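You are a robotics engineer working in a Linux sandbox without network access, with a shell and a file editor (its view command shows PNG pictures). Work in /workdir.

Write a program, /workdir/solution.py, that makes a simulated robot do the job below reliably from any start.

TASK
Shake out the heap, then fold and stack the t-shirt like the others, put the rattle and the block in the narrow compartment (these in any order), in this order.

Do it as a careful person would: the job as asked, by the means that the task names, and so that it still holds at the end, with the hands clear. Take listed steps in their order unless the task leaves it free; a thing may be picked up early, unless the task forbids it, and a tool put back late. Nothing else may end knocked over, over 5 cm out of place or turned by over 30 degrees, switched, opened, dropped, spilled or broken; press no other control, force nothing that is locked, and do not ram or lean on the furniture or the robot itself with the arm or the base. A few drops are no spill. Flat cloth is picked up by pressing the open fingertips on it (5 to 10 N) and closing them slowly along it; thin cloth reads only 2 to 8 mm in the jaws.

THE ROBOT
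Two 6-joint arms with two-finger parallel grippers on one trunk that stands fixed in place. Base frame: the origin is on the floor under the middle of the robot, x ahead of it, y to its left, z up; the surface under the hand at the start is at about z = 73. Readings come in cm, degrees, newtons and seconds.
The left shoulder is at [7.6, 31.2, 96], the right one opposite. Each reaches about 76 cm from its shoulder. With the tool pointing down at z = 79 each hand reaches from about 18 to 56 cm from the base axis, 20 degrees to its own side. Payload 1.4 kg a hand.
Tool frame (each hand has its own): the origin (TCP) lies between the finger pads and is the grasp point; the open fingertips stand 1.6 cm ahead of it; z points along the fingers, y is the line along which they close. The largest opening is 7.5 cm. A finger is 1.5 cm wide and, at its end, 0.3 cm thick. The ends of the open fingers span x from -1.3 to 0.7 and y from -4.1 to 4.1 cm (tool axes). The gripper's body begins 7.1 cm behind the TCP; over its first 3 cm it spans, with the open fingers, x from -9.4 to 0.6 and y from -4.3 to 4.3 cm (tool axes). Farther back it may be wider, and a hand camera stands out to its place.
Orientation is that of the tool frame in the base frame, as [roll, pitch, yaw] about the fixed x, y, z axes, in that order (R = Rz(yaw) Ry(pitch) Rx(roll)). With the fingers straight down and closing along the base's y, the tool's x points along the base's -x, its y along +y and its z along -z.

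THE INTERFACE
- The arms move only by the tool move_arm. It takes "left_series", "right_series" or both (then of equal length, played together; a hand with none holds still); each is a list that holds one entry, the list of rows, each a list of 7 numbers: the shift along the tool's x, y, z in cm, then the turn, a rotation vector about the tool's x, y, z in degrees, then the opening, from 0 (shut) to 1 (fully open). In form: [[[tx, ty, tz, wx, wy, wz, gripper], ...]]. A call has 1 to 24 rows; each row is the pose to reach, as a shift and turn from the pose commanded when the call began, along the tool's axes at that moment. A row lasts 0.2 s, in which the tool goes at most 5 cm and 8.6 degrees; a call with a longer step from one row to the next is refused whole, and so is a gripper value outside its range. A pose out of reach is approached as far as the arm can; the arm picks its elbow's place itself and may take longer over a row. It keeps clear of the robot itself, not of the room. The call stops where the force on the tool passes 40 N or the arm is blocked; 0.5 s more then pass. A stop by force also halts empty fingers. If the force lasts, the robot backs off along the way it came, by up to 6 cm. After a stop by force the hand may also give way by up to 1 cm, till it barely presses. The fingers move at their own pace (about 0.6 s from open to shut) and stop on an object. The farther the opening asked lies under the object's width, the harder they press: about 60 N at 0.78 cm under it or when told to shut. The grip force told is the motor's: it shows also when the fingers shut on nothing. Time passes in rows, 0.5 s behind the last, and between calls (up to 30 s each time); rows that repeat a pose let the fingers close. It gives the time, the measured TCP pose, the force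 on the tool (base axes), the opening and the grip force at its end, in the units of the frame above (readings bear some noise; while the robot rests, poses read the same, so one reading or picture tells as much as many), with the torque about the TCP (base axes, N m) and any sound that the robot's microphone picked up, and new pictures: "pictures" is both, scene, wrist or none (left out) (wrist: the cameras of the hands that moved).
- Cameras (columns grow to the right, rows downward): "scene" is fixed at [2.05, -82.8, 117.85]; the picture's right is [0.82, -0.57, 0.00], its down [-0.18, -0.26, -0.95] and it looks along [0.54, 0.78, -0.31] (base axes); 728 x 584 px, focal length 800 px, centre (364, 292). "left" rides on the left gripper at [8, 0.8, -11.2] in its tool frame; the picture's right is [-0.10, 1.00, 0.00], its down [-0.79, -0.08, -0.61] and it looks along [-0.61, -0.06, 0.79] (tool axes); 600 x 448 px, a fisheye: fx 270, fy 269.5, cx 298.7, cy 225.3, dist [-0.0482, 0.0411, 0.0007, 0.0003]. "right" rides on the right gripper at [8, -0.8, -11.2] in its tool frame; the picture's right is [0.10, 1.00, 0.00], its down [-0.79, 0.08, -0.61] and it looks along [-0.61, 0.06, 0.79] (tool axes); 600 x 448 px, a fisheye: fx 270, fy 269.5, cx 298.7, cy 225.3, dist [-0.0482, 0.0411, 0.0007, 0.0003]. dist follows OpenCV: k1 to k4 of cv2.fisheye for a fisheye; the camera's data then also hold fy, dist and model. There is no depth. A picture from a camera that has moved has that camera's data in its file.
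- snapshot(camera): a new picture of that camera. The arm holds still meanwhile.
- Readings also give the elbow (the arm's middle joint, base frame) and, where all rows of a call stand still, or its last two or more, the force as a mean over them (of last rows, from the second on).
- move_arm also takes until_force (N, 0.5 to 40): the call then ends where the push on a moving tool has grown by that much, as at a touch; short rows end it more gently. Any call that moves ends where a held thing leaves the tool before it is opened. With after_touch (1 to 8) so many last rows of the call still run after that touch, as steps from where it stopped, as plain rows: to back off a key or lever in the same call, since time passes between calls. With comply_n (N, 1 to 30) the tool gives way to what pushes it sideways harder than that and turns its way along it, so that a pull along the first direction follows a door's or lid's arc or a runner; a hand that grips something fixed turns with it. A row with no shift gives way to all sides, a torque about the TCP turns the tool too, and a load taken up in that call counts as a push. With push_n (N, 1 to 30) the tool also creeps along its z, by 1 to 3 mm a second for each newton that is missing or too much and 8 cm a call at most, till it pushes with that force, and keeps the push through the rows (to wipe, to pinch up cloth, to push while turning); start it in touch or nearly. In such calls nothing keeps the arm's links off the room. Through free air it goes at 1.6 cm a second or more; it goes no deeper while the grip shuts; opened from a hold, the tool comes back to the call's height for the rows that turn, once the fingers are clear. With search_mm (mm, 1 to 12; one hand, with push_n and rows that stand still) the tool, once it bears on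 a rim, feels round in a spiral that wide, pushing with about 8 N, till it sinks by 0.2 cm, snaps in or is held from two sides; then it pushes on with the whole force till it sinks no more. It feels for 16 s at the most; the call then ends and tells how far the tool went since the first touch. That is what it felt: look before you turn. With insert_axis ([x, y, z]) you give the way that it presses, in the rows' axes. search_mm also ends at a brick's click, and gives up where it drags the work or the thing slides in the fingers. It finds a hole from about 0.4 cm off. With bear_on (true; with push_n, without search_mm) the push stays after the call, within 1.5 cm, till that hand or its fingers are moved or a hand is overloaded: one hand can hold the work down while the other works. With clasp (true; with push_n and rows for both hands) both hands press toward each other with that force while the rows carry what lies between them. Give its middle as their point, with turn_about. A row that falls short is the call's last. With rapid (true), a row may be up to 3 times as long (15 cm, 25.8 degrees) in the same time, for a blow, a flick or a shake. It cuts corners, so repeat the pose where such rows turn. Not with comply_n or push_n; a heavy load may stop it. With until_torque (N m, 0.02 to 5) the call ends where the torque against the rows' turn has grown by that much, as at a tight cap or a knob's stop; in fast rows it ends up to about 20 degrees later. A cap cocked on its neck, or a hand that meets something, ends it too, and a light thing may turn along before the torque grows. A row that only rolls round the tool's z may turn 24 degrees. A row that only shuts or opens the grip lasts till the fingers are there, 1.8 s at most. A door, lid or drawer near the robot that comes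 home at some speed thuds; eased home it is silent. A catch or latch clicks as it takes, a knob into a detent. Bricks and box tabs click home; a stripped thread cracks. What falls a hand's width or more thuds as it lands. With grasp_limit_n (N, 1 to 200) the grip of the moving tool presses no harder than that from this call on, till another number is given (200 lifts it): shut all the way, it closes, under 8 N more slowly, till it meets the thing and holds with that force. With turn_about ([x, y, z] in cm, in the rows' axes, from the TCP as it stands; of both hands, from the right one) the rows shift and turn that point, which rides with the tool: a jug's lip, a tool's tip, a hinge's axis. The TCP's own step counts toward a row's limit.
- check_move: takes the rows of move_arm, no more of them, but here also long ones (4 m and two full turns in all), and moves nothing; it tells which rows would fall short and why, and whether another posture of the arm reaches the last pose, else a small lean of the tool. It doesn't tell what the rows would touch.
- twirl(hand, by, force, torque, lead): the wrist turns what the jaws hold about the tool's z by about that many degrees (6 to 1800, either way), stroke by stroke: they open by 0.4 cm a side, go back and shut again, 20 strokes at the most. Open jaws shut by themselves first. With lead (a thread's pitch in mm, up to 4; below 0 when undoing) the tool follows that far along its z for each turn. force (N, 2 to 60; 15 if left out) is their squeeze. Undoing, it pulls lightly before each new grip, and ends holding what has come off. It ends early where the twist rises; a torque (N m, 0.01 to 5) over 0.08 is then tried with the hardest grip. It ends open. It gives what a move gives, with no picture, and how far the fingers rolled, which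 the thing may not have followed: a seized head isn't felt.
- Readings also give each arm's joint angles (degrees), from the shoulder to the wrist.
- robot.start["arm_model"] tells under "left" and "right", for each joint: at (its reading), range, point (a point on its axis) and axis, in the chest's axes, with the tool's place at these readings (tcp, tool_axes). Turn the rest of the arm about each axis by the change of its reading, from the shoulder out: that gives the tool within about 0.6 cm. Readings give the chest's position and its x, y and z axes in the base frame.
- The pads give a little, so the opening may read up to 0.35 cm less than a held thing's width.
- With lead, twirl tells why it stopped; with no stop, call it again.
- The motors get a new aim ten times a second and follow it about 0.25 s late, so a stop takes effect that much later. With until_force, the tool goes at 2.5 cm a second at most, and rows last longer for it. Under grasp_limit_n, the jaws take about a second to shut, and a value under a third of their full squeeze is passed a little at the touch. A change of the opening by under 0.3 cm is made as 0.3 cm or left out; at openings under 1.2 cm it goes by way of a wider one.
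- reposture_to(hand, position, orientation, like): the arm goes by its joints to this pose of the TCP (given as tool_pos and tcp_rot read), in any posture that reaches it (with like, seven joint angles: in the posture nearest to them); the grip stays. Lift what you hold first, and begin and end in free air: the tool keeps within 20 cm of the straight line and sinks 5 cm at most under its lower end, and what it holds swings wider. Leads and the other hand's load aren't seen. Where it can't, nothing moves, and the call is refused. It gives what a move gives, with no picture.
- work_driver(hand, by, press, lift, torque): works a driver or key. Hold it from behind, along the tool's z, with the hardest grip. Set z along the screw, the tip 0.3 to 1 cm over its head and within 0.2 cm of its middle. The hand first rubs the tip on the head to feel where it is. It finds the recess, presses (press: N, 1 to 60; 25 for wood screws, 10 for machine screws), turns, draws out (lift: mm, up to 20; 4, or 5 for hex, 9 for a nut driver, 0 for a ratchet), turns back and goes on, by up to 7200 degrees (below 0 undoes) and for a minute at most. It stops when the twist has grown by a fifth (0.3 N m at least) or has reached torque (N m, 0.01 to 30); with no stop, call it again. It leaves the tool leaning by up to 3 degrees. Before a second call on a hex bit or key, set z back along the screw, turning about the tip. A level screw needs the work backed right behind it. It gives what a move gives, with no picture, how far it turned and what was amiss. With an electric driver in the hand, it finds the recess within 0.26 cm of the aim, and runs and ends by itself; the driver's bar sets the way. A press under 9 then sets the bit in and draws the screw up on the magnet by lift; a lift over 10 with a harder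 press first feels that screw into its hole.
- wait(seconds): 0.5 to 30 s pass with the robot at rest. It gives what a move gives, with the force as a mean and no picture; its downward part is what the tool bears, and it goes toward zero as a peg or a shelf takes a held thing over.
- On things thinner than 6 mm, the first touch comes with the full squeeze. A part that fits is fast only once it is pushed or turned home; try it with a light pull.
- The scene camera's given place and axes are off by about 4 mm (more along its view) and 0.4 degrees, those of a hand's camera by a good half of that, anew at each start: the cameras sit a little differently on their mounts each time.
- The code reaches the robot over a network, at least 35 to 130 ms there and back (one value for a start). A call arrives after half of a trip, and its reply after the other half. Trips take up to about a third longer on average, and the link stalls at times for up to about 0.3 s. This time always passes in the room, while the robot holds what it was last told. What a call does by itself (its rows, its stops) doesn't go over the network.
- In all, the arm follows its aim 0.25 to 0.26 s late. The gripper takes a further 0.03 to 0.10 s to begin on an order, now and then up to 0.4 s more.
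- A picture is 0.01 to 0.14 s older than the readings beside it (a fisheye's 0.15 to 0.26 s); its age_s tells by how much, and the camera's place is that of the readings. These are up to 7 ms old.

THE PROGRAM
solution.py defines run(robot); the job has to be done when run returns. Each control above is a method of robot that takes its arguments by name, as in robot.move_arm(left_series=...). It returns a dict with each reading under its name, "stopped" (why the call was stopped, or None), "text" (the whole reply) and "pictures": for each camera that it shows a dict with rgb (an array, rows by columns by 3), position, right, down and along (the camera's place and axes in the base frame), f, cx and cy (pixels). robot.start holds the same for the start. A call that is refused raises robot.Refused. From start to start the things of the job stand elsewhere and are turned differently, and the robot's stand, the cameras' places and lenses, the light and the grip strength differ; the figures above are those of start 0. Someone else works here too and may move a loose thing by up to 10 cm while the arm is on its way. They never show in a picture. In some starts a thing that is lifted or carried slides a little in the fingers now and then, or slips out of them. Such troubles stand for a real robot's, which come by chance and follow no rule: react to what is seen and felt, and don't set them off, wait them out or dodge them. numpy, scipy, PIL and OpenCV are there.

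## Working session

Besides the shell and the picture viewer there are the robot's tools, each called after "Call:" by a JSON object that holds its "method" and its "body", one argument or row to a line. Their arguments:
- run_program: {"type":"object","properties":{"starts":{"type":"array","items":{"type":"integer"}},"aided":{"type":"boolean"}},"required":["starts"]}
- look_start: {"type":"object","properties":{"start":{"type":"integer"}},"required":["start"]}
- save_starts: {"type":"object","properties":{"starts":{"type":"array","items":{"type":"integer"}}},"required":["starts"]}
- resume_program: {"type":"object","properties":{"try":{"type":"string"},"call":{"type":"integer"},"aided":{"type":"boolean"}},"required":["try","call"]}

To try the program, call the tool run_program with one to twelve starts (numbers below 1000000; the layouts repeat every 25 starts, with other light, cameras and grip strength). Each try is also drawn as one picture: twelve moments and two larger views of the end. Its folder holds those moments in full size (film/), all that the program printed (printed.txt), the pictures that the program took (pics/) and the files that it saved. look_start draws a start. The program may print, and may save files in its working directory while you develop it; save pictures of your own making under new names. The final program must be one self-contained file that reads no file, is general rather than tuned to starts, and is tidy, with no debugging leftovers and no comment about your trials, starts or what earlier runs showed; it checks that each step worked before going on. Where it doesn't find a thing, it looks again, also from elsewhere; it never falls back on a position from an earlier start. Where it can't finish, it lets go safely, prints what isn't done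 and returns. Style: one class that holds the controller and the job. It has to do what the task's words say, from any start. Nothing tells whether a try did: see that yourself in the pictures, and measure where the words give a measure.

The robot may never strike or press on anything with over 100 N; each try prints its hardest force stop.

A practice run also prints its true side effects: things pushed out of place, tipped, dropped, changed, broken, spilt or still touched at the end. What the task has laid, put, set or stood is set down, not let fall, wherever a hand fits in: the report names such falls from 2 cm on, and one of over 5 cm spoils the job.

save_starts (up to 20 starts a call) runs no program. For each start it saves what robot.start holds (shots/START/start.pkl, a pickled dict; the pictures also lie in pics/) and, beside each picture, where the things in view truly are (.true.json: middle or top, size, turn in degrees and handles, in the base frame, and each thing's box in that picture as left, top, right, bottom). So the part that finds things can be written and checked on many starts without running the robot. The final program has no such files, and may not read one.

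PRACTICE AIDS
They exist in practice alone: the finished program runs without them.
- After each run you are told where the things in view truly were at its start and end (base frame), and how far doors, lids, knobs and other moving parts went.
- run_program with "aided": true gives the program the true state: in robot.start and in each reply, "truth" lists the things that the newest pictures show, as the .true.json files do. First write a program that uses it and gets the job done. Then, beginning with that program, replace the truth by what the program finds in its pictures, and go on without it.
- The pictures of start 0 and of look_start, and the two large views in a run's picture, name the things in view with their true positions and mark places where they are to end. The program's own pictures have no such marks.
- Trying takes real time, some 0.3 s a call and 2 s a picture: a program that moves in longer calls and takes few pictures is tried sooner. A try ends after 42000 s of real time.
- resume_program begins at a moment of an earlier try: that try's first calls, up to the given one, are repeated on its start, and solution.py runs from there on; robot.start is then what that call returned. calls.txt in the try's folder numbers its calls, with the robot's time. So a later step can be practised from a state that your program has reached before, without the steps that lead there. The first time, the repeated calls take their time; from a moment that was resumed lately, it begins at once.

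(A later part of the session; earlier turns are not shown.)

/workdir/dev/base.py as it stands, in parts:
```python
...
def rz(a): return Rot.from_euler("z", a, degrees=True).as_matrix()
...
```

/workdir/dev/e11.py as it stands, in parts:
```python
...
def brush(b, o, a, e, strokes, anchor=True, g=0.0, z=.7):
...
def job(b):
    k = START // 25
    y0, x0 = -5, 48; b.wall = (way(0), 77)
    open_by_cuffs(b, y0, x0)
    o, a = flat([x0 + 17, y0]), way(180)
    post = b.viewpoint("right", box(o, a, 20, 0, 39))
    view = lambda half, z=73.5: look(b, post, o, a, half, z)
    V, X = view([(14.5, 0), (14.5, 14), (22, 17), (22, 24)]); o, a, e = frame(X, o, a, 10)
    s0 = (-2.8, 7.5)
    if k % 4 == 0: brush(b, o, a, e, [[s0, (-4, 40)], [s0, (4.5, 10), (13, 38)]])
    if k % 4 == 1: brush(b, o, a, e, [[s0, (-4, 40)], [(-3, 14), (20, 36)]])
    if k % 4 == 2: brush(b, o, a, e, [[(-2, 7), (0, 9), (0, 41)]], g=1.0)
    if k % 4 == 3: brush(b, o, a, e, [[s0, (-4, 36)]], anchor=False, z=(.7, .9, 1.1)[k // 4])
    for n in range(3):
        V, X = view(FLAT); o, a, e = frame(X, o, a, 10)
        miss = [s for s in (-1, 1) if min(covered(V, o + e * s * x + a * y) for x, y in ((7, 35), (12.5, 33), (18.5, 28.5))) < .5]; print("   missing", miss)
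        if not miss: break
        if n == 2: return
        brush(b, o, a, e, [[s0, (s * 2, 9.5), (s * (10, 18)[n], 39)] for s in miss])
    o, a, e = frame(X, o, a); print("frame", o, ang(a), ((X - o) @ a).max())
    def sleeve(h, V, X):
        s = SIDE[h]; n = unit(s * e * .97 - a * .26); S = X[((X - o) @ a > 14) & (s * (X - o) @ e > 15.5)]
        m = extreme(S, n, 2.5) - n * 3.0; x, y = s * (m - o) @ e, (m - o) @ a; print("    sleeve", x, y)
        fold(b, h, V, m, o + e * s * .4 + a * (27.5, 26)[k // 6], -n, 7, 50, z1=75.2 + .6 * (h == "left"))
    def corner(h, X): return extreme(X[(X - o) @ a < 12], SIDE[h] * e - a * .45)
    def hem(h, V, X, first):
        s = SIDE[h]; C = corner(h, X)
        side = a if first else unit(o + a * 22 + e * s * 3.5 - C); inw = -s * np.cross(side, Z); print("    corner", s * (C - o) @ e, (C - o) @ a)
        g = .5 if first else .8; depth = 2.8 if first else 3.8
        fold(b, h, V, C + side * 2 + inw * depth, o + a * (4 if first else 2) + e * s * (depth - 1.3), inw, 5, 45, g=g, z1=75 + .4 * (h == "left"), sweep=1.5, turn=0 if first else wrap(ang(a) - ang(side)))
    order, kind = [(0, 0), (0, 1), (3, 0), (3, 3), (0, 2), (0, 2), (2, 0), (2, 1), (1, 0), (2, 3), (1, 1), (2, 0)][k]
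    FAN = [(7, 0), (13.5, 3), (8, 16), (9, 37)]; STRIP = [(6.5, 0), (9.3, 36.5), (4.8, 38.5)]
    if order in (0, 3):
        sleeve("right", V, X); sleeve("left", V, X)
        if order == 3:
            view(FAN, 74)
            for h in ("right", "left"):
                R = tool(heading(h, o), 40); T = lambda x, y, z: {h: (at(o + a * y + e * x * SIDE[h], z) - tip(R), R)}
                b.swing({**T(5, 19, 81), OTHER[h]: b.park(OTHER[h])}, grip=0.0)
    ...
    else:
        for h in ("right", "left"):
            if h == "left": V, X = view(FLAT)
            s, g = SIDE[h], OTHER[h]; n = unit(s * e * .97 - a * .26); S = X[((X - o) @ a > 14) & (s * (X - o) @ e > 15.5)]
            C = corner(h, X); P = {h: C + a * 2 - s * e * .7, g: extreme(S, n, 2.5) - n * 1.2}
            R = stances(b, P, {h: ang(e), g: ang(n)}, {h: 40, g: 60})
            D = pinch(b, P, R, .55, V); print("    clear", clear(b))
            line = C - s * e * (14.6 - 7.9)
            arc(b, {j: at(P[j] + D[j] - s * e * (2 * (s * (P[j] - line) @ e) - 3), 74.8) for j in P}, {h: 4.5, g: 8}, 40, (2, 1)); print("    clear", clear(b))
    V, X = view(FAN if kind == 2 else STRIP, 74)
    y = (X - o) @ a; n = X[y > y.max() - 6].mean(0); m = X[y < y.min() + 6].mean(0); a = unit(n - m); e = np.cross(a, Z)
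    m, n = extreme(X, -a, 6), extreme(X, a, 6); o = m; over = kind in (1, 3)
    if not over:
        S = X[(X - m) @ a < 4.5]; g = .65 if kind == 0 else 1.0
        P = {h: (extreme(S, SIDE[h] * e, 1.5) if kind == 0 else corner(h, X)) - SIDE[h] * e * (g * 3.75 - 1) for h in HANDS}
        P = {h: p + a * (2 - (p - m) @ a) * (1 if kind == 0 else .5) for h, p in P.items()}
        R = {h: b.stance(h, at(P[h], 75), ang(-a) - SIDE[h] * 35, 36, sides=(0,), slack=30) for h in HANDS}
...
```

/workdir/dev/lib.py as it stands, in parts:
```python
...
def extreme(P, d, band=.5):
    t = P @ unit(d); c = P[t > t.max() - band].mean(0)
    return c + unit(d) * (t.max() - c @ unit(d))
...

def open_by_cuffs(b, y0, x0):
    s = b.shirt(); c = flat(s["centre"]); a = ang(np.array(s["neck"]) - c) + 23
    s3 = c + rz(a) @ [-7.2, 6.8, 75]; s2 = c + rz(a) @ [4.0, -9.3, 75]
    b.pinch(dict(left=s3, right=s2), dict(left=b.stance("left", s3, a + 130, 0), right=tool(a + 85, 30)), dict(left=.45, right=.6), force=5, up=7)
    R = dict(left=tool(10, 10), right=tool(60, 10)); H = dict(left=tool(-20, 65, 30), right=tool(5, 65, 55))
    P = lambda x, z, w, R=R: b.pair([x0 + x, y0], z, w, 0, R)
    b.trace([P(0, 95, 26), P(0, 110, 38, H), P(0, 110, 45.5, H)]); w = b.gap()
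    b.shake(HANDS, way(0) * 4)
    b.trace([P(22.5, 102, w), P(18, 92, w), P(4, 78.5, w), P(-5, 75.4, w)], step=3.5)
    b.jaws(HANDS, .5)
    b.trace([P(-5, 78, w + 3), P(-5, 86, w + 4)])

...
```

View /tmp/v.png

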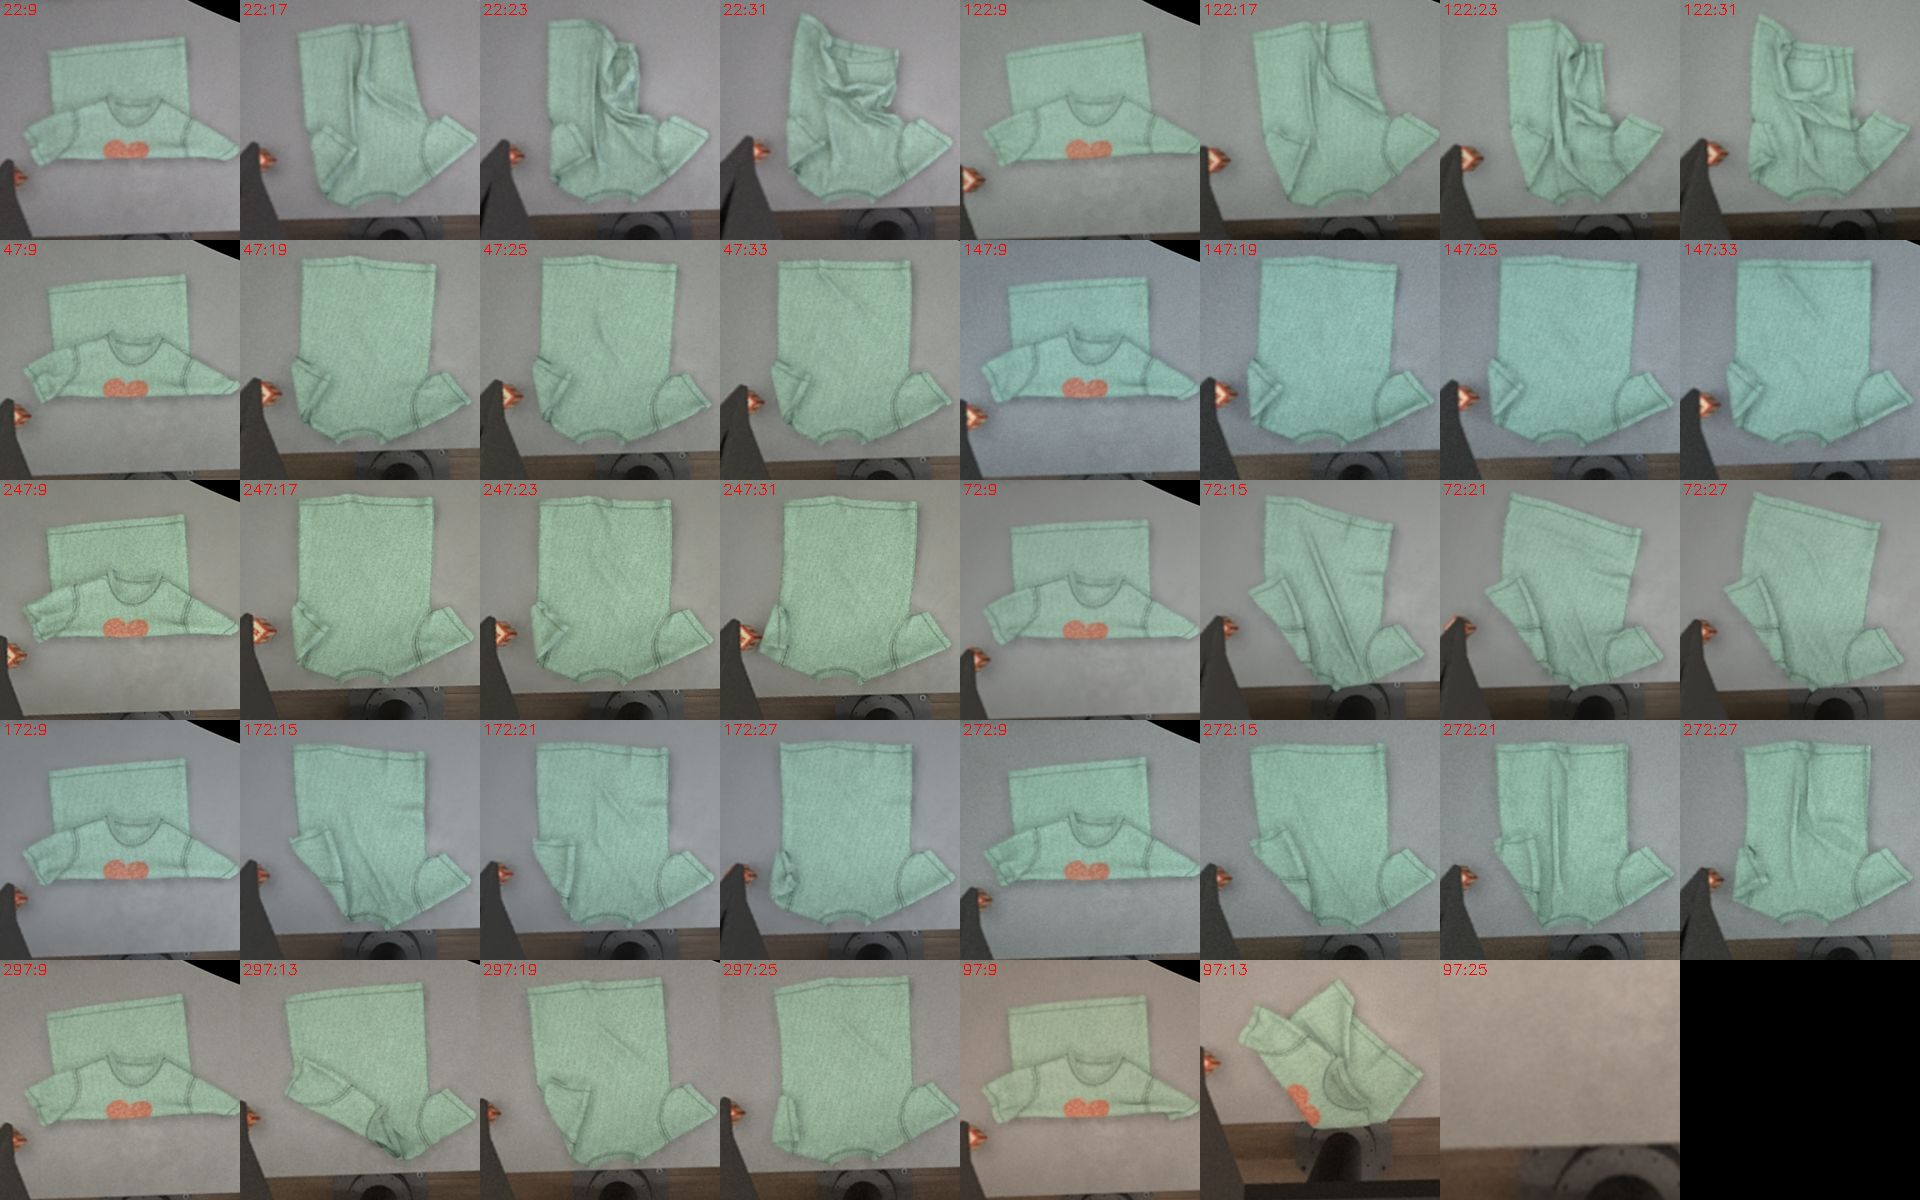

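```bash
cd /workdir/dev; python - <<'E'
s=open('e11.py').read()
a=s.index("    if k % 4 == 0: brush"); b=s.index("    for n in range(3):")
s=s[:a]+"    brush(b, o, a, e, [[s0, (-5, 39)], [(-2, 13), (21, 36)]], z=(.8, 1.0, 1.25)[k % 3])\n"+s[b:]
s=s.replace("((7, 35), (12.5, 33), (18.5, 28.5))","((6, 35), (11, 33))").replace("[[s0, (s * 2, 9.5), (s * (10, 18)[n], 39)] for s in miss]","[[(-2, 13), (21, 36)] if s > 0 else [s0, (-10, 39)] for s in miss]")
s=s.replace("open_by_cuffs(b, y0, x0)","open_by_cuffs(b, y0, x0, k % 2)")
s=s.replace("S = X[((X - o) @ a > 14) & (s * (X - o) @ e > 15.5)]","S = X[np.abs((X - o) @ a - 27) < (2.5 if order != 1 else 9)]")
s=s.replace("m = extreme(S, n, 2.5) - n * 3.0","m = extreme(S, n, 2.5) - n * 2.6").replace("o + e * s * .4 + a * (27.5, 26)[k // 6], -n, 7, 50","o + e * s * (17.6 - x) + a * 27, -n, .7 * (x - 8), 50")
s=s.replace("{h: 4.5, g: 8}","{j: .7 * s * (P[j] - line) @ e for j in P}")
s=s.replace("(0, 0), (0, 1), (3, 0), (3, 3), (0, 2), (0, 2), (2, 0), (2, 1), (1, 0), (2, 3), (1, 1), (2, 0)","(0, 0), (0, 1), (3, 0), (3, 3), (0, 2), (0, 2), (2, 0), (2, 1), (1, 0), (1, 1), (2, 3), (2, 0)")
open('e11.py','w').write(s)
t=open('lib.py').read().replace("def open_by_cuffs(b, y0, x0):","def open_by_cuffs(b, y0, x0, upper=0):").replace("s3 = c + rz(a) @ [-7.2, 6.8, 75]","s3 = c + rz(a) @ [-7.2 + 2.4 * upper, 6.8 + 2.8 * upper, 75]").replace("P(0, 110, 45.5, H)","P(0, 110, 45.5 + upper, H)")
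open('lib.py','w').write(t)
E
cat base.py vis.py lib.py e11.py > ../solution.py; for s in 22 47 72 97 122 172 222; do echo == $s $(python dry.py $s | grep -E "IK|Error|clear|line" | cut -c1-60 | sed 's/\(\.[0-9]\)[0-9]*/\1/g'); done; grep -B1 -E "right \[" ../runs/015_start72/dbg.txt | grep right | sed -n 10,16p | cut -c1-140
```

```text
== 22 clear 3.6 clear 4.4 clear 4.9
== 47 clear 3.6 clear 4.5 clear 5.0
== 72 clear 3.6 clear 4.7 clear 5.2
== 97 clear 3.6 clear 4.4 clear 4.9
== 122 clear 3.6 clear 4.5 clear 5.0
== 172 clear 3.6 clear 4.4 clear 4.9 clear 5.9 clear 5.6 clear 4.3 clear 6.8
== 222 clear 3.6 clear 4.7 clear 5.2
    right [ 38.   -1.8 116.7] err [-0.2  0.4 -0.4] [ 0.1  0.6 -0.1] F [-0.2, -0.4, -1.0] w 0.0 41.6 [ 52.  11.  61.  74. -14. 100.]
    right [58.5 -4.5 80.9] err [-0.3 -0.1  0.4] [-0.3 -0.5  0. ] F [-3.6, -1.2, 0.4] w 7.48 0.0 [27. 62. 53. 35. -4. -5.]
    right [59.2 -3.8 76.2] err [-0.1 -0.2  0.2] [-0.3 -0.3 -0.1] F [1.6, 0.0, 0.3] w 7.48 0.1 [27. 69. 49. 32. -4. -6.]
    right [25.3 -3.  80.4] err [ 0.1 -0.  -0. ] [0.1 0.3 0.3] F [1.6, 1.6, -0.6] w 7.48 0.0 [ 51.  21. 123.  22.  -2. -34.]
    right [ 38.2  -2.1 116.7] err [-0.   0.1 -0.5] [ 0.1  0.3 -0.2] F [-0.6, 1.0, -1.2] w 0.0 39.1 [ 52.  11.  62.  73. -14. 101.]
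    right [61.2  0.8 80.4] err [ 0.1 -0.1  0.3] [-0.3 -0.3  0.3] F [-1.3, -0.7, -0.3] w 0.0 38.9 [27. 67. 47. 30. 19. 52.]
    right [61.3  0.8 76.4] err [ 0.2 -0.1  0.7] [ 0.1 -0.6 -0. ] F [-1.0, 0.4, 0.5] w 0.0 38.7 [23. 74. 46. 23. 35. 48.]
```

Call:
{"method": "run_program", "body": {
  "starts": [22,47,72,97,122,147,172,197,222,247,272,297],
  "aided": true
}}

```text
start 22: the program ran to its end; ended at 173 s after 63 calls; force stops 0; side effects: none; picture: runs/016_start22/film.png
truly, at the start (base frame, cm): green baby t-shirt middle [47.1, -4.9, 75.3], its own corners (two of the hem, then the upper outer ends) [[38.0, -4.9, 73.2], [43.6, -12.1, 74.5], [50.6, -14.7, 74.1], [45.9, 5.8, 73.1]], the middle of its top edge [56.8, -10.5, 74.5], 24% lying open; rattle middle [40.8, 39.3, 74.6], turned -101.0 degrees; narrow compartment top [65.1, -43.4, 73.6], turned -87.0 degrees; block middle [38.9, 22.0, 74.9], turned -47.0 degrees; folded baby t-shirt middle [47.4, -44.8, 76.6], turned -86.0 degrees; folded baby t-shirt middle [48.0, -44.1, 74.6], turned -88.0 degrees
truly, at the end (base frame, cm): green baby t-shirt middle [47.7, -43.8, 79.4], its own corners (two of the hem, then the upper outer ends) [[51.1, -39.4, 78.3], [54.5, -48.5, 77.8], [49.3, -42.2, 81.4], [59.0, -41.2, 76.1]], the middle of its top edge [55.8, -45.1, 77.8], 27% lying open; rattle middle [40.8, 39.3, 74.6], turned -101.0 degrees; narrow compartment top [65.1, -43.4, 73.6], turned -87.0 degrees; block middle [38.9, 22.0, 74.9], turned -47.0 degrees; folded baby t-shirt middle [47.4, -44.8, 76.6], turned -86.0 degrees; folded baby t-shirt middle [48.0, -44.1, 74.6], turned -88.0 degrees; wooden gift tray middle [52.3, -44.1, 74.3], turned -87.0 degrees
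truly, parts that move: light switch rocker turns from -7 (shut) to 7 (open) degrees: -7 at the start, -7 to -7 on the way, -7 at the end

start 47: the program ran to its end; ended at 131 s after 49 calls; force stops 0; side effects: none; picture: runs/016_start47/film.png
truly, at the start (base frame, cm): green baby t-shirt middle [47.1, -4.9, 75.3], its own corners (two of the hem, then the upper outer ends) [[38.0, -4.8, 73.2], [43.6, -12.1, 74.5], [50.6, -14.7, 74.1], [45.9, 5.8, 73.1]], the middle of its top edge [56.9, -10.5, 74.5], 24% lying open; rattle middle [40.7, 39.3, 74.6], turned -101.0 degrees; narrow compartment top [65.1, -43.3, 73.6], turned -87.0 degrees; block middle [38.9, 22.0, 74.9], turned -47.0 degrees
truly, at the end (base frame, cm): green baby t-shirt middle [48.6, -2.0, 73.9], its own corners (two of the hem, then the upper outer ends) [[66.3, -1.0, 75.1], [66.2, -1.8, 73.5], [41.3, 3.8, 74.6], [39.9, -8.2, 75.3]], the middle of its top edge [31.3, -2.4, 73.2], 45% lying open; rattle middle [40.7, 39.3, 74.6], turned -101.0 degrees; narrow compartment top [65.1, -43.3, 73.6], turned -87.0 degrees; block middle [38.4, 22.6, 74.9], turned -49.0 degrees; folded baby t-shirt middle [48.0, -44.1, 74.6], turned -88.0 degrees; folded baby t-shirt middle [47.4, -44.7, 76.6], turned -85.0 degrees; wooden gift tray middle [52.3, -44.1, 74.3], turned -87.0 degrees; vinyl rack leaflet middle [61.7, 16.5, 47.9], turned -90.0 degrees
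truly, parts that move: light switch rocker turns from -7 (shut) to 7 (open) degrees: -7 at the start, -7 to -7 on the way, -7 at the end
EXC  line 332, in pinch
    if min(b.now[h + "_grip_width"] for h in P) < .08: raise Exception("missed")
                                                       ^^^^^^^^^^^^^^^^^^^^^^^^^
Exception: missed

start 72: the program ran to its end; ended at 144 s after 54 calls; force stops 0; side effects: none; picture: runs/016_start72/film.png
truly, at the start (base frame, cm): green baby t-shirt middle [47.1, -4.9, 75.3], its own corners (two of the hem, then the upper outer ends) [[38.0, -4.8, 73.2], [43.6, -12.1, 74.5], [50.6, -14.7, 74.1], [45.9, 5.8, 73.1]], the middle of its top edge [56.9, -10.5, 74.5], 24% lying open; rattle middle [40.7, 39.3, 74.6], turned -101.0 degrees; narrow compartment top [65.1, -43.3, 73.6], turned -87.0 degrees; block middle [38.9, 22.0, 74.9], turned -47.0 degrees
truly, at the end (base frame, cm): green baby t-shirt middle [44.6, -42.3, 79.7], its own corners (two of the hem, then the upper outer ends) [[54.1, -32.2, 73.8], [56.1, -46.4, 78.0], [45.0, -41.6, 81.8], [42.8, -43.9, 78.1]], the middle of its top edge [54.2, -44.0, 78.8], 24% lying open; rattle middle [40.7, 39.3, 74.6], turned -101.0 degrees; narrow compartment top [65.1, -43.3, 73.6], turned -87.0 degrees; block middle [38.5, 22.4, 74.9], turned -48.0 degrees; folded baby t-shirt middle [47.4, -44.7, 76.6], turned -85.0 degrees; folded baby t-shirt middle [48.0, -44.1, 74.6], turned -88.0 degrees; wooden gift tray middle [52.3, -44.1, 74.3], turned -87.0 degrees
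truly, parts that move: light switch rocker turns from -7 (shut) to 7 (open) degrees: -7 at the start, -7 to -7 on the way, -7 at the end

start 97: the program ran to its end; ended at 44 s after 19 calls; force stops 0; side effects: baby tee on the floor; picture: runs/016_start97/film.png
truly, at the start (base frame, cm): green baby t-shirt middle [47.1, -4.9, 75.3], its own corners (two of the hem, then the upper outer ends) [[38.0, -4.9, 73.2], [43.6, -12.1, 74.5], [50.6, -14.7, 74.1], [45.9, 5.8, 73.1]], the middle of its top edge [56.8, -10.5, 74.5], 24% lying open; rattle middle [40.8, 39.3, 74.6], turned -101.0 degrees; narrow compartment top [65.1, -43.4, 73.6], turned -87.0 degrees; block middle [38.9, 22.0, 74.9], turned -47.0 degrees; folded baby t-shirt middle [47.4, -44.8, 76.6], turned -86.0 degrees; folded baby t-shirt middle [48.0, -44.1, 74.6], turned -88.0 degrees
truly, at the end (base frame, cm): green baby t-shirt middle [26.1, 0.0, 2.2], its own corners (two of the hem, then the upper outer ends) [[16.7, -3.0, 4.8], [20.3, -17.2, 3.4], [22.4, -12.4, 0.1], [23.6, 19.2, 0.8]], the middle of its top edge [30.3, 7.0, 0.2], 36% lying open; rattle middle [40.8, 39.3, 74.6], turned -101.0 degrees; narrow compartment top [65.1, -43.4, 73.6], turned -87.0 degrees; block middle [38.9, 22.0, 74.9], turned -47.0 degrees
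truly, parts that move: light switch rocker turns from -7 (shut) to 7 (open) degrees: -7 at the start, -7 to -7 on the way, -7 at the end
EXC tion_base_impl.py", line 4866, in _quantile
    slices_having_nans = np.isnan(arr[-1, ...])
                                  ~~~^^^^^^^^^
IndexError: index -1 is out of bounds for axis 0 with size 0

start 122: the program ran to its end; ended at 133 s after 47 calls; force stops 0; side effects: none; picture: runs/016_start122/film.png
truly, at the start (base frame, cm): green baby t-shirt middle [47.1, -4.9, 75.3], its own corners (two of the hem, then the upper outer ends) [[38.0, -4.8, 73.2], [43.6, -12.1, 74.5], [50.6, -14.7, 74.1], [45.9, 5.8, 73.1]], the middle of its top edge [56.9, -10.5, 74.5], 24% lying open; rattle middle [40.7, 39.3, 74.6], turned -101.0 degrees; narrow compartment top [65.1, -43.3, 73.6], turned -87.0 degrees; block middle [38.9, 22.0, 74.9], turned -47.0 degrees; folded baby t-shirt middle [47.4, -44.7, 76.6], turned -85.0 degrees; folded baby t-shirt middle [48.0, -44.1, 74.6], turned -88.0 degrees
truly, at the end (base frame, cm): green baby t-shirt middle [45.6, -41.4, 79.9], its own corners (two of the hem, then the upper outer ends) [[54.0, -34.7, 74.4], [58.4, -44.2, 78.2], [43.8, -39.1, 80.3], [45.9, -39.6, 81.5]], the middle of its top edge [54.8, -42.0, 80.2], 24% lying open; rattle middle [40.7, 39.3, 74.6], turned -101.0 degrees; narrow compartment top [65.1, -43.3, 73.6], turned -87.0 degrees; block middle [38.9, 22.0, 74.9], turned -47.0 degrees; folded baby t-shirt middle [47.4, -44.7, 76.6], turned -85.0 degrees; folded baby t-shirt middle [48.0, -44.1, 74.6], turned -88.0 degrees; wooden gift tray middle [52.3, -44.1, 74.3], turned -87.0 degrees
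truly, parts that move: light switch rocker turns from -7 (shut) to 7 (open) degrees: -7 at the start, -7 to -7 on the way, -7 at the end

start 147: the program ran to its end; ended at 143 s after 49 calls; force stops 0; side effects: none; picture: runs/016_start147/film.png
truly, at the start (base frame, cm): green baby t-shirt middle [47.1, -4.9, 75.3], its own corners (two of the hem, then the upper outer ends) [[38.0, -4.8, 73.2], [43.6, -12.1, 74.5], [50.6, -14.7, 74.1], [45.9, 5.8, 73.1]], the middle of its top edge [56.9, -10.5, 74.5], 24% lying open; rattle middle [40.7, 39.3, 74.6], turned -101.0 degrees; narrow compartment top [65.1, -43.3, 73.6], turned -87.0 degrees; block middle [38.9, 22.0, 74.9], turned -47.0 degrees; folded baby t-shirt middle [47.4, -44.7, 76.6], turned -85.0 degrees; folded baby t-shirt middle [48.0, -44.1, 74.6], turned -88.0 degrees; wooden gift tray middle [52.3, -44.1, 74.3], turned -87.0 degrees
truly, at the end (base frame, cm): green baby t-shirt middle [45.4, -42.2, 79.4], its own corners (two of the hem, then the upper outer ends) [[56.2, -36.6, 74.4], [55.1, -49.5, 78.4], [44.6, -36.9, 80.1], [44.3, -45.2, 79.1]], the middle of its top edge [55.0, -43.8, 78.8], 27% lying open; rattle middle [40.7, 39.3, 74.6], turned -101.0 degrees; narrow compartment top [65.1, -43.3, 73.6], turned -87.0 degrees; block middle [38.7, 22.3, 74.9], turned -47.0 degrees; folded baby t-shirt middle [47.4, -44.7, 76.6], turned -85.0 degrees; folded baby t-shirt middle [48.0, -44.1, 74.6], turned -88.0 degrees; wooden gift tray middle [52.3, -44.1, 74.3], turned -87.0 degrees
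truly, parts that move: light switch rocker turns from -7 (shut) to 7 (open) degrees: -7 at the start, -7 to -7 on the way, -7 at the end

start 172: the program ran to its end; ended at 53 s after 24 calls; force stops 0; side effects: none; picture: runs/016_start172/film.png
truly, at the start (base frame, cm): green baby t-shirt middle [47.1, -4.9, 75.3], its own corners (two of the hem, then the upper outer ends) [[38.0, -4.8, 73.2], [43.6, -12.1, 74.5], [50.6, -14.7, 74.1], [45.9, 5.8, 73.1]], the middle of its top edge [56.9, -10.5, 74.5], 24% lying open; rattle middle [40.7, 39.3, 74.6], turned -101.0 degrees; narrow compartment top [65.1, -43.3, 73.6], turned -87.0 degrees; block middle [38.9, 22.0, 74.9], turned -47.0 degrees
truly, at the end (base frame, cm): green baby t-shirt middle [46.4, 0.2, 73.4], its own corners (two of the hem, then the upper outer ends) [[66.8, 13.6, 73.2], [64.8, -14.9, 74.1], [35.7, -21.2, 74.0], [43.0, 12.7, 75.1]], the middle of its top edge [29.3, 1.2, 73.2], 91% lying open; rattle middle [40.7, 39.3, 74.6], turned -101.0 degrees; narrow compartment top [65.1, -43.3, 73.6], turned -87.0 degrees; block middle [38.9, 22.0, 74.9], turned -47.0 degrees; wooden gift tray middle [52.3, -44.1, 74.3], turned -87.0 degrees; folded baby t-shirt middle [48.0, -44.1, 74.6], turned -88.0 degrees; folded baby t-shirt middle [47.4, -44.7, 76.6], turned -85.0 degrees
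truly, parts that move: light switch rocker turns from -7 (shut) to 7 (open) degrees: -7 at the start, -7 to -7 on the way, -7 at the end
EXC  line 332, in pinch
    if min(b.now[h + "_grip_width"] for h in P) < .08: raise Exception("missed")
                                                       ^^^^^^^^^^^^^^^^^^^^^^^^^
Exception: missed

start 197: the program ran to its end; ended at 73 s after 32 calls; force stops 0; side effects: none; picture: runs/016_start197/film.png
truly, at the start (base frame, cm): green baby t-shirt middle [47.1, -4.9, 75.3], its own corners (two of the hem, then the upper outer ends) [[38.0, -4.9, 73.2], [43.6, -12.1, 74.5], [50.6, -14.7, 74.1], [45.9, 5.8, 73.1]], the middle of its top edge [56.8, -10.5, 74.5], 24% lying open; rattle middle [40.8, 39.3, 74.6], turned -101.0 degrees; narrow compartment top [65.1, -43.4, 73.6], turned -87.0 degrees; block middle [38.9, 22.0, 74.9], turned -47.0 degrees; folded baby t-shirt middle [47.4, -44.8, 76.6], turned -86.0 degrees; folded baby t-shirt middle [48.0, -44.1, 74.6], turned -88.0 degrees
truly, at the end (base frame, cm): green baby t-shirt middle [48.1, 0.1, 73.4], its own corners (two of the hem, then the upper outer ends) [[68.9, 11.3, 73.2], [65.2, -17.1, 73.5], [35.2, -19.9, 74.1], [44.6, 20.9, 74.6]], the middle of its top edge [31.3, 2.7, 73.2], 91% lying open; rattle middle [40.8, 39.3, 74.6], turned -101.0 degrees; narrow compartment top [65.1, -43.4, 73.6], turned -87.0 degrees; block middle [38.9, 22.0, 74.9], turned -47.0 degrees; wooden gift tray middle [52.3, -44.1, 74.3], turned -87.0 degrees; folded baby t-shirt middle [48.0, -44.1, 74.6], turned -88.0 degrees; folded baby t-shirt middle [47.4, -44.8, 76.6], turned -86.0 degrees
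truly, parts that move: light switch rocker turns from -7 (shut) to 7 (open) degrees: -7 at the start, -7 to -7 on the way, -7 at the end
EXC  line 332, in pinch
    if min(b.now[h + "_grip_width"] for h in P) < .08: raise Exception("missed")
                                                       ^^^^^^^^^^^^^^^^^^^^^^^^^
Exception: missed

start 222: the program ran to its end; ended at 160 s after 62 calls; force stops 0; side effects: none; picture: runs/016_start222/film.png
truly, at the start (base frame, cm): green baby t-shirt middle [47.1, -4.9, 75.3], its own corners (two of the hem, then the upper outer ends) [[38.0, -4.9, 73.2], [43.6, -12.1, 74.5], [50.6, -14.7, 74.1], [45.9, 5.8, 73.1]], the middle of its top edge [56.8, -10.5, 74.5], 24% lying open; rattle middle [40.8, 39.3, 74.6], turned -101.0 degrees; narrow compartment top [65.1, -43.4, 73.6], turned -87.0 degrees; block middle [38.9, 22.0, 74.9], turned -47.0 degrees; folded baby t-shirt middle [47.4, -44.8, 76.6], turned -86.0 degrees; folded baby t-shirt middle [48.0, -44.1, 74.6], turned -88.0 degrees
truly, at the end (base frame, cm): green baby t-shirt middle [48.4, -43.5, 79.8], its own corners (two of the hem, then the upper outer ends) [[56.3, -37.5, 75.4], [54.8, -48.1, 77.8], [44.2, -42.4, 81.3], [59.3, -39.1, 77.2]], the middle of its top edge [54.0, -42.3, 79.0], 24% lying open; rattle middle [40.8, 39.3, 74.6], turned -101.0 degrees; narrow compartment top [65.1, -43.4, 73.6], turned -87.0 degrees; block middle [38.9, 22.0, 74.9], turned -47.0 degrees; folded baby t-shirt middle [47.4, -44.8, 76.6], turned -86.0 degrees; folded baby t-shirt middle [48.0, -44.1, 74.6], turned -88.0 degrees; wooden gift tray middle [52.3, -44.1, 74.3], turned -87.0 degrees
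truly, parts that move: light switch rocker turns from -7 (shut) to 7 (open) degrees: -7 at the start, -7 to -7 on the way, -7 at the end

start 247: the program ran to its end; ended at 170 s after 64 calls; force stops 0; side effects: none; picture: runs/016_start247/film.png
truly, at the start (base frame, cm): green baby t-shirt middle [47.1, -4.9, 75.3], its own corners (two of the hem, then the upper outer ends) [[38.0, -4.9, 73.2], [43.6, -12.1, 74.5], [50.6, -14.7, 74.1], [45.9, 5.8, 73.1]], the middle of its top edge [56.8, -10.5, 74.5], 24% lying open; rattle middle [40.8, 39.3, 74.6], turned -101.0 degrees; narrow compartment top [65.1, -43.4, 73.6], turned -87.0 degrees; block middle [38.9, 22.0, 74.9], turned -47.0 degrees; folded baby t-shirt middle [47.4, -44.8, 76.6], turned -86.0 degrees; folded baby t-shirt middle [48.0, -44.1, 74.6], turned -88.0 degrees
truly, at the end (base frame, cm): green baby t-shirt middle [49.1, -45.9, 79.4], its own corners (two of the hem, then the upper outer ends) [[50.3, -47.4, 79.7], [50.3, -47.7, 77.8], [56.6, -47.5, 77.8], [57.2, -46.1, 77.7]], the middle of its top edge [56.7, -51.1, 77.1], 27% lying open; rattle middle [40.8, 39.3, 74.6], turned -101.0 degrees; narrow compartment top [65.1, -43.4, 73.6], turned -87.0 degrees; block middle [38.9, 22.0, 74.9], turned -47.0 degrees; folded baby t-shirt middle [47.4, -44.8, 76.6], turned -86.0 degrees; folded baby t-shirt middle [48.0, -44.1, 74.6], turned -88.0 degrees; wooden gift tray middle [52.3, -44.1, 74.3], turned -87.0 degrees
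truly, parts that move: light switch rocker turns from -7 (shut) to 7 (open) degrees: -7 at the start, -7 to -7 on the way, -7 at the end

start 272: the program ran to its end; ended at 57 s after 24 calls; force stops 0; side effects: none; picture: runs/016_start272/film.png
truly, at the start (base frame, cm): green baby t-shirt middle [47.1, -4.9, 75.3], its own corners (two of the hem, then the upper outer ends) [[38.0, -4.9, 73.2], [43.6, -12.1, 74.5], [50.6, -14.7, 74.1], [45.9, 5.8, 73.1]], the middle of its top edge [56.8, -10.5, 74.5], 24% lying open; rattle middle [40.8, 39.3, 74.6], turned -101.0 degrees; narrow compartment top [65.1, -43.4, 73.6], turned -87.0 degrees; block middle [38.9, 22.0, 74.9], turned -47.0 degrees; folded baby t-shirt middle [47.4, -44.8, 76.6], turned -86.0 degrees; folded baby t-shirt middle [48.0, -44.1, 74.6], turned -88.0 degrees
truly, at the end (base frame, cm): green baby t-shirt middle [46.5, -0.4, 73.3], its own corners (two of the hem, then the upper outer ends) [[66.0, 14.9, 73.2], [66.4, -14.2, 74.0], [37.7, -22.9, 74.0], [37.1, 10.1, 74.6]], the middle of its top edge [29.4, -0.8, 73.2], 94% lying open; rattle middle [40.8, 39.3, 74.6], turned -101.0 degrees; narrow compartment top [65.1, -43.4, 73.6], turned -87.0 degrees; block middle [38.9, 22.0, 74.9], turned -47.0 degrees; wooden gift tray middle [52.3, -44.1, 74.3], turned -87.0 degrees; folded baby t-shirt middle [47.4, -44.8, 76.6], turned -86.0 degrees; folded baby t-shirt middle [48.0, -44.1, 74.6], turned -88.0 degrees
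truly, parts that move: light switch rocker turns from -7 (shut) to 7 (open) degrees: -7 at the start, -7 to -7 on the way, -7 at the end
EXC  line 332, in pinch
    if min(b.now[h + "_grip_width"] for h in P) < .08: raise Exception("missed")
                                                       ^^^^^^^^^^^^^^^^^^^^^^^^^
Exception: missed

start 297: the program ran to its end; ended at 52 s after 24 calls; force stops 0; side effects: none; picture: runs/016_start297/film.png
truly, at the start (base frame, cm): green baby t-shirt middle [47.1, -4.9, 75.3], its own corners (two of the hem, then the upper outer ends) [[38.0, -4.9, 73.2], [43.6, -12.1, 74.5], [50.6, -14.7, 74.1], [45.9, 5.8, 73.1]], the middle of its top edge [56.8, -10.5, 74.5], 24% lying open; rattle middle [40.8, 39.3, 74.6], turned -101.0 degrees; narrow compartment top [65.1, -43.4, 73.6], turned -87.0 degrees; block middle [38.9, 22.0, 74.9], turned -47.0 degrees
truly, at the end (base frame, cm): green baby t-shirt middle [48.1, -1.7, 73.4], its own corners (two of the hem, then the upper outer ends) [[67.7, 12.7, 73.2], [67.4, -16.4, 73.7], [40.0, -23.3, 73.1], [40.5, 19.7, 73.7]], the middle of its top edge [30.6, -1.7, 73.3], 97% lying open; rattle middle [40.8, 39.3, 74.6], turned -101.0 degrees; narrow compartment top [65.1, -43.4, 73.6], turned -87.0 degrees; block middle [38.9, 22.0, 74.9], turned -47.0 degrees; wooden gift tray middle [52.3, -44.1, 74.3], turned -87.0 degrees; folded baby t-shirt middle [48.0, -44.1, 74.6], turned -88.0 degrees; folded baby t-shirt middle [47.4, -44.8, 76.6], turned -86.0 degrees
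truly, parts that move: light switch rocker turns from -7 (shut) to 7 (open) degrees: -7 at the start, -7 to -7 on the way, -7 at the end
EXC  line 332, in pinch
    if min(b.now[h + "_grip_width"] for h in P) < .08: raise Exception("missed")
                                                       ^^^^^^^^^^^^^^^^^^^^^^^^^
Exception: missed
```

```bash
cd /workdir/dev; python seq.py 016 22,47,72,122,147,222,247 0 8 23; for s in 47 172 197 272 297; do echo $s; grep -B7 Traceback ../runs/016_start$s/dbg.txt | grep -E "left \[|right \[" | tail -2 | cut -c1-150; done; sed -n '/^9 view/,/^19/p' ../runs/016_start97/dbg.txt | grep -E "left \[|shirt" | cut -c1-170
```

```text
47
    left [32.1  7.1 74.5] err [-0.9  0.1  0.9] [-0.3  2.7  0.7] F [-2.9, 4.2, 9.8] w 0.0 38.9 [-31.  32. 127.   5. -34. -59.]
    right [ 34.4 -11.4  74.5] err [0.2 0.1 0.8] [ 0.5 -0.1 -0.8] F [-1.0, -2.0, 7.9] w 0.0 41.0 [ 23.  33. 125.  15.  36.  78.]
172
    right [ 59.2 -10.5  88.7] err [-0.   0.  -0.3] [-0.1  0.1  0.2] F [-0.5, 0.1, -0.9] w 0.0 28.3 [24. 46. 67. 31. -6. 21.]
    left [50.2  1.9 92.7] err [0.  0.1 0. ] [0. 0. 0.] F [-0.1, 0.3, -0.6] w 0.0 26.8 [-37.  41.  63.  48.  20.  27.]
197
    right [ 59.7 -11.6  88.6] err [ 0.   0.1 -0.1] [ 0.1 -0.1 -0. ] F [-0.6, 0.6, 0.7] w 0.0 41.5 [23. 47. 65. 32. -8. 19.]
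    left [50.   2.  92.4] err [ 0.2 -0.1 -0. ] [ 0.2 -0.2  0.1] F [1.1, -0.3, 1.4] w 0.0 33.1 [-37.  42.  62.  50.  22.  31.]
272
    right [59.4 -8.5 91.4] err [-0.  -0.  -0.1] [-0.   0.1 -0.1] F [-0.8, -0.4, -0.4] w 0.0 28.8 [25. 47. 59. 38. -5. 30.]
    left [52.5  4.1 93.9] err [-0.1 -0.  -0.5] [-0.3  0.3 -0.1] F [-0.4, -0.3, 0.4] w 0.0 29.6 [-33.  43.  58.  50.  17.  22.]
297
    right [ 61.4 -10.9  88.5] err [-0.1 -0.  -0.4] [0.1 0.1 0.2] F [0.3, 1.0, -0.2] w 0.0 41.9 [ 23.  48.  65.  27. -10.  17.]
    left [53.6  0.4 92.9] err [ 0.   0.  -0.3] [ 0.   0.1 -0. ] F [0.7, 0.3, 0.8] w 0.0 26.6 [-34.  47.  54.  46.  11.  14.]
    left [ 26.2  39.4 104. ] err [0.3 0.1 0. ] [ 0.5 -0.2  0.1] F [0.3, -0.8, -0.5] w 0.0 41.5 [ 25. -18. 106.  72.   1.   0.]
    shirt [[66.7, 12.8, 73.2], [68.5, -16.7, 73.4], [45.6, -26.7, 73.6], [45.8, 16.8, 73.9]] neck [54.8, -4.9, 73.7] open 0.69 top 75.4 [[42.3, 16.8, 73.7], [44.0, -27.1,
    left [65.6  1.4 79.3] err [-0.2  0.   0.1] [0.3 0.2 0.3] F [-0.7, -0.4, -0.9] w 0.0 41.1 [-21.  69.  54.   7. -25. -30.]
    left [66.3  1.1 74.2] err [ 0.6 -0.3  1.6] [-0.5 -1.7  0.2] F [-3.1, 1.8, 3.6] w 0.0 41.7 [-21.  77.  52.  -1. -25. -30.]
    left [65.8  1.4 80.2] err [ 0.   0.1 -0.4] [ 0.2 -0.1  0.3] F [-0.5, 0.1, -1.7] w 0.0 41.8 [-21.  68.  54.   8. -25. -30.]
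```

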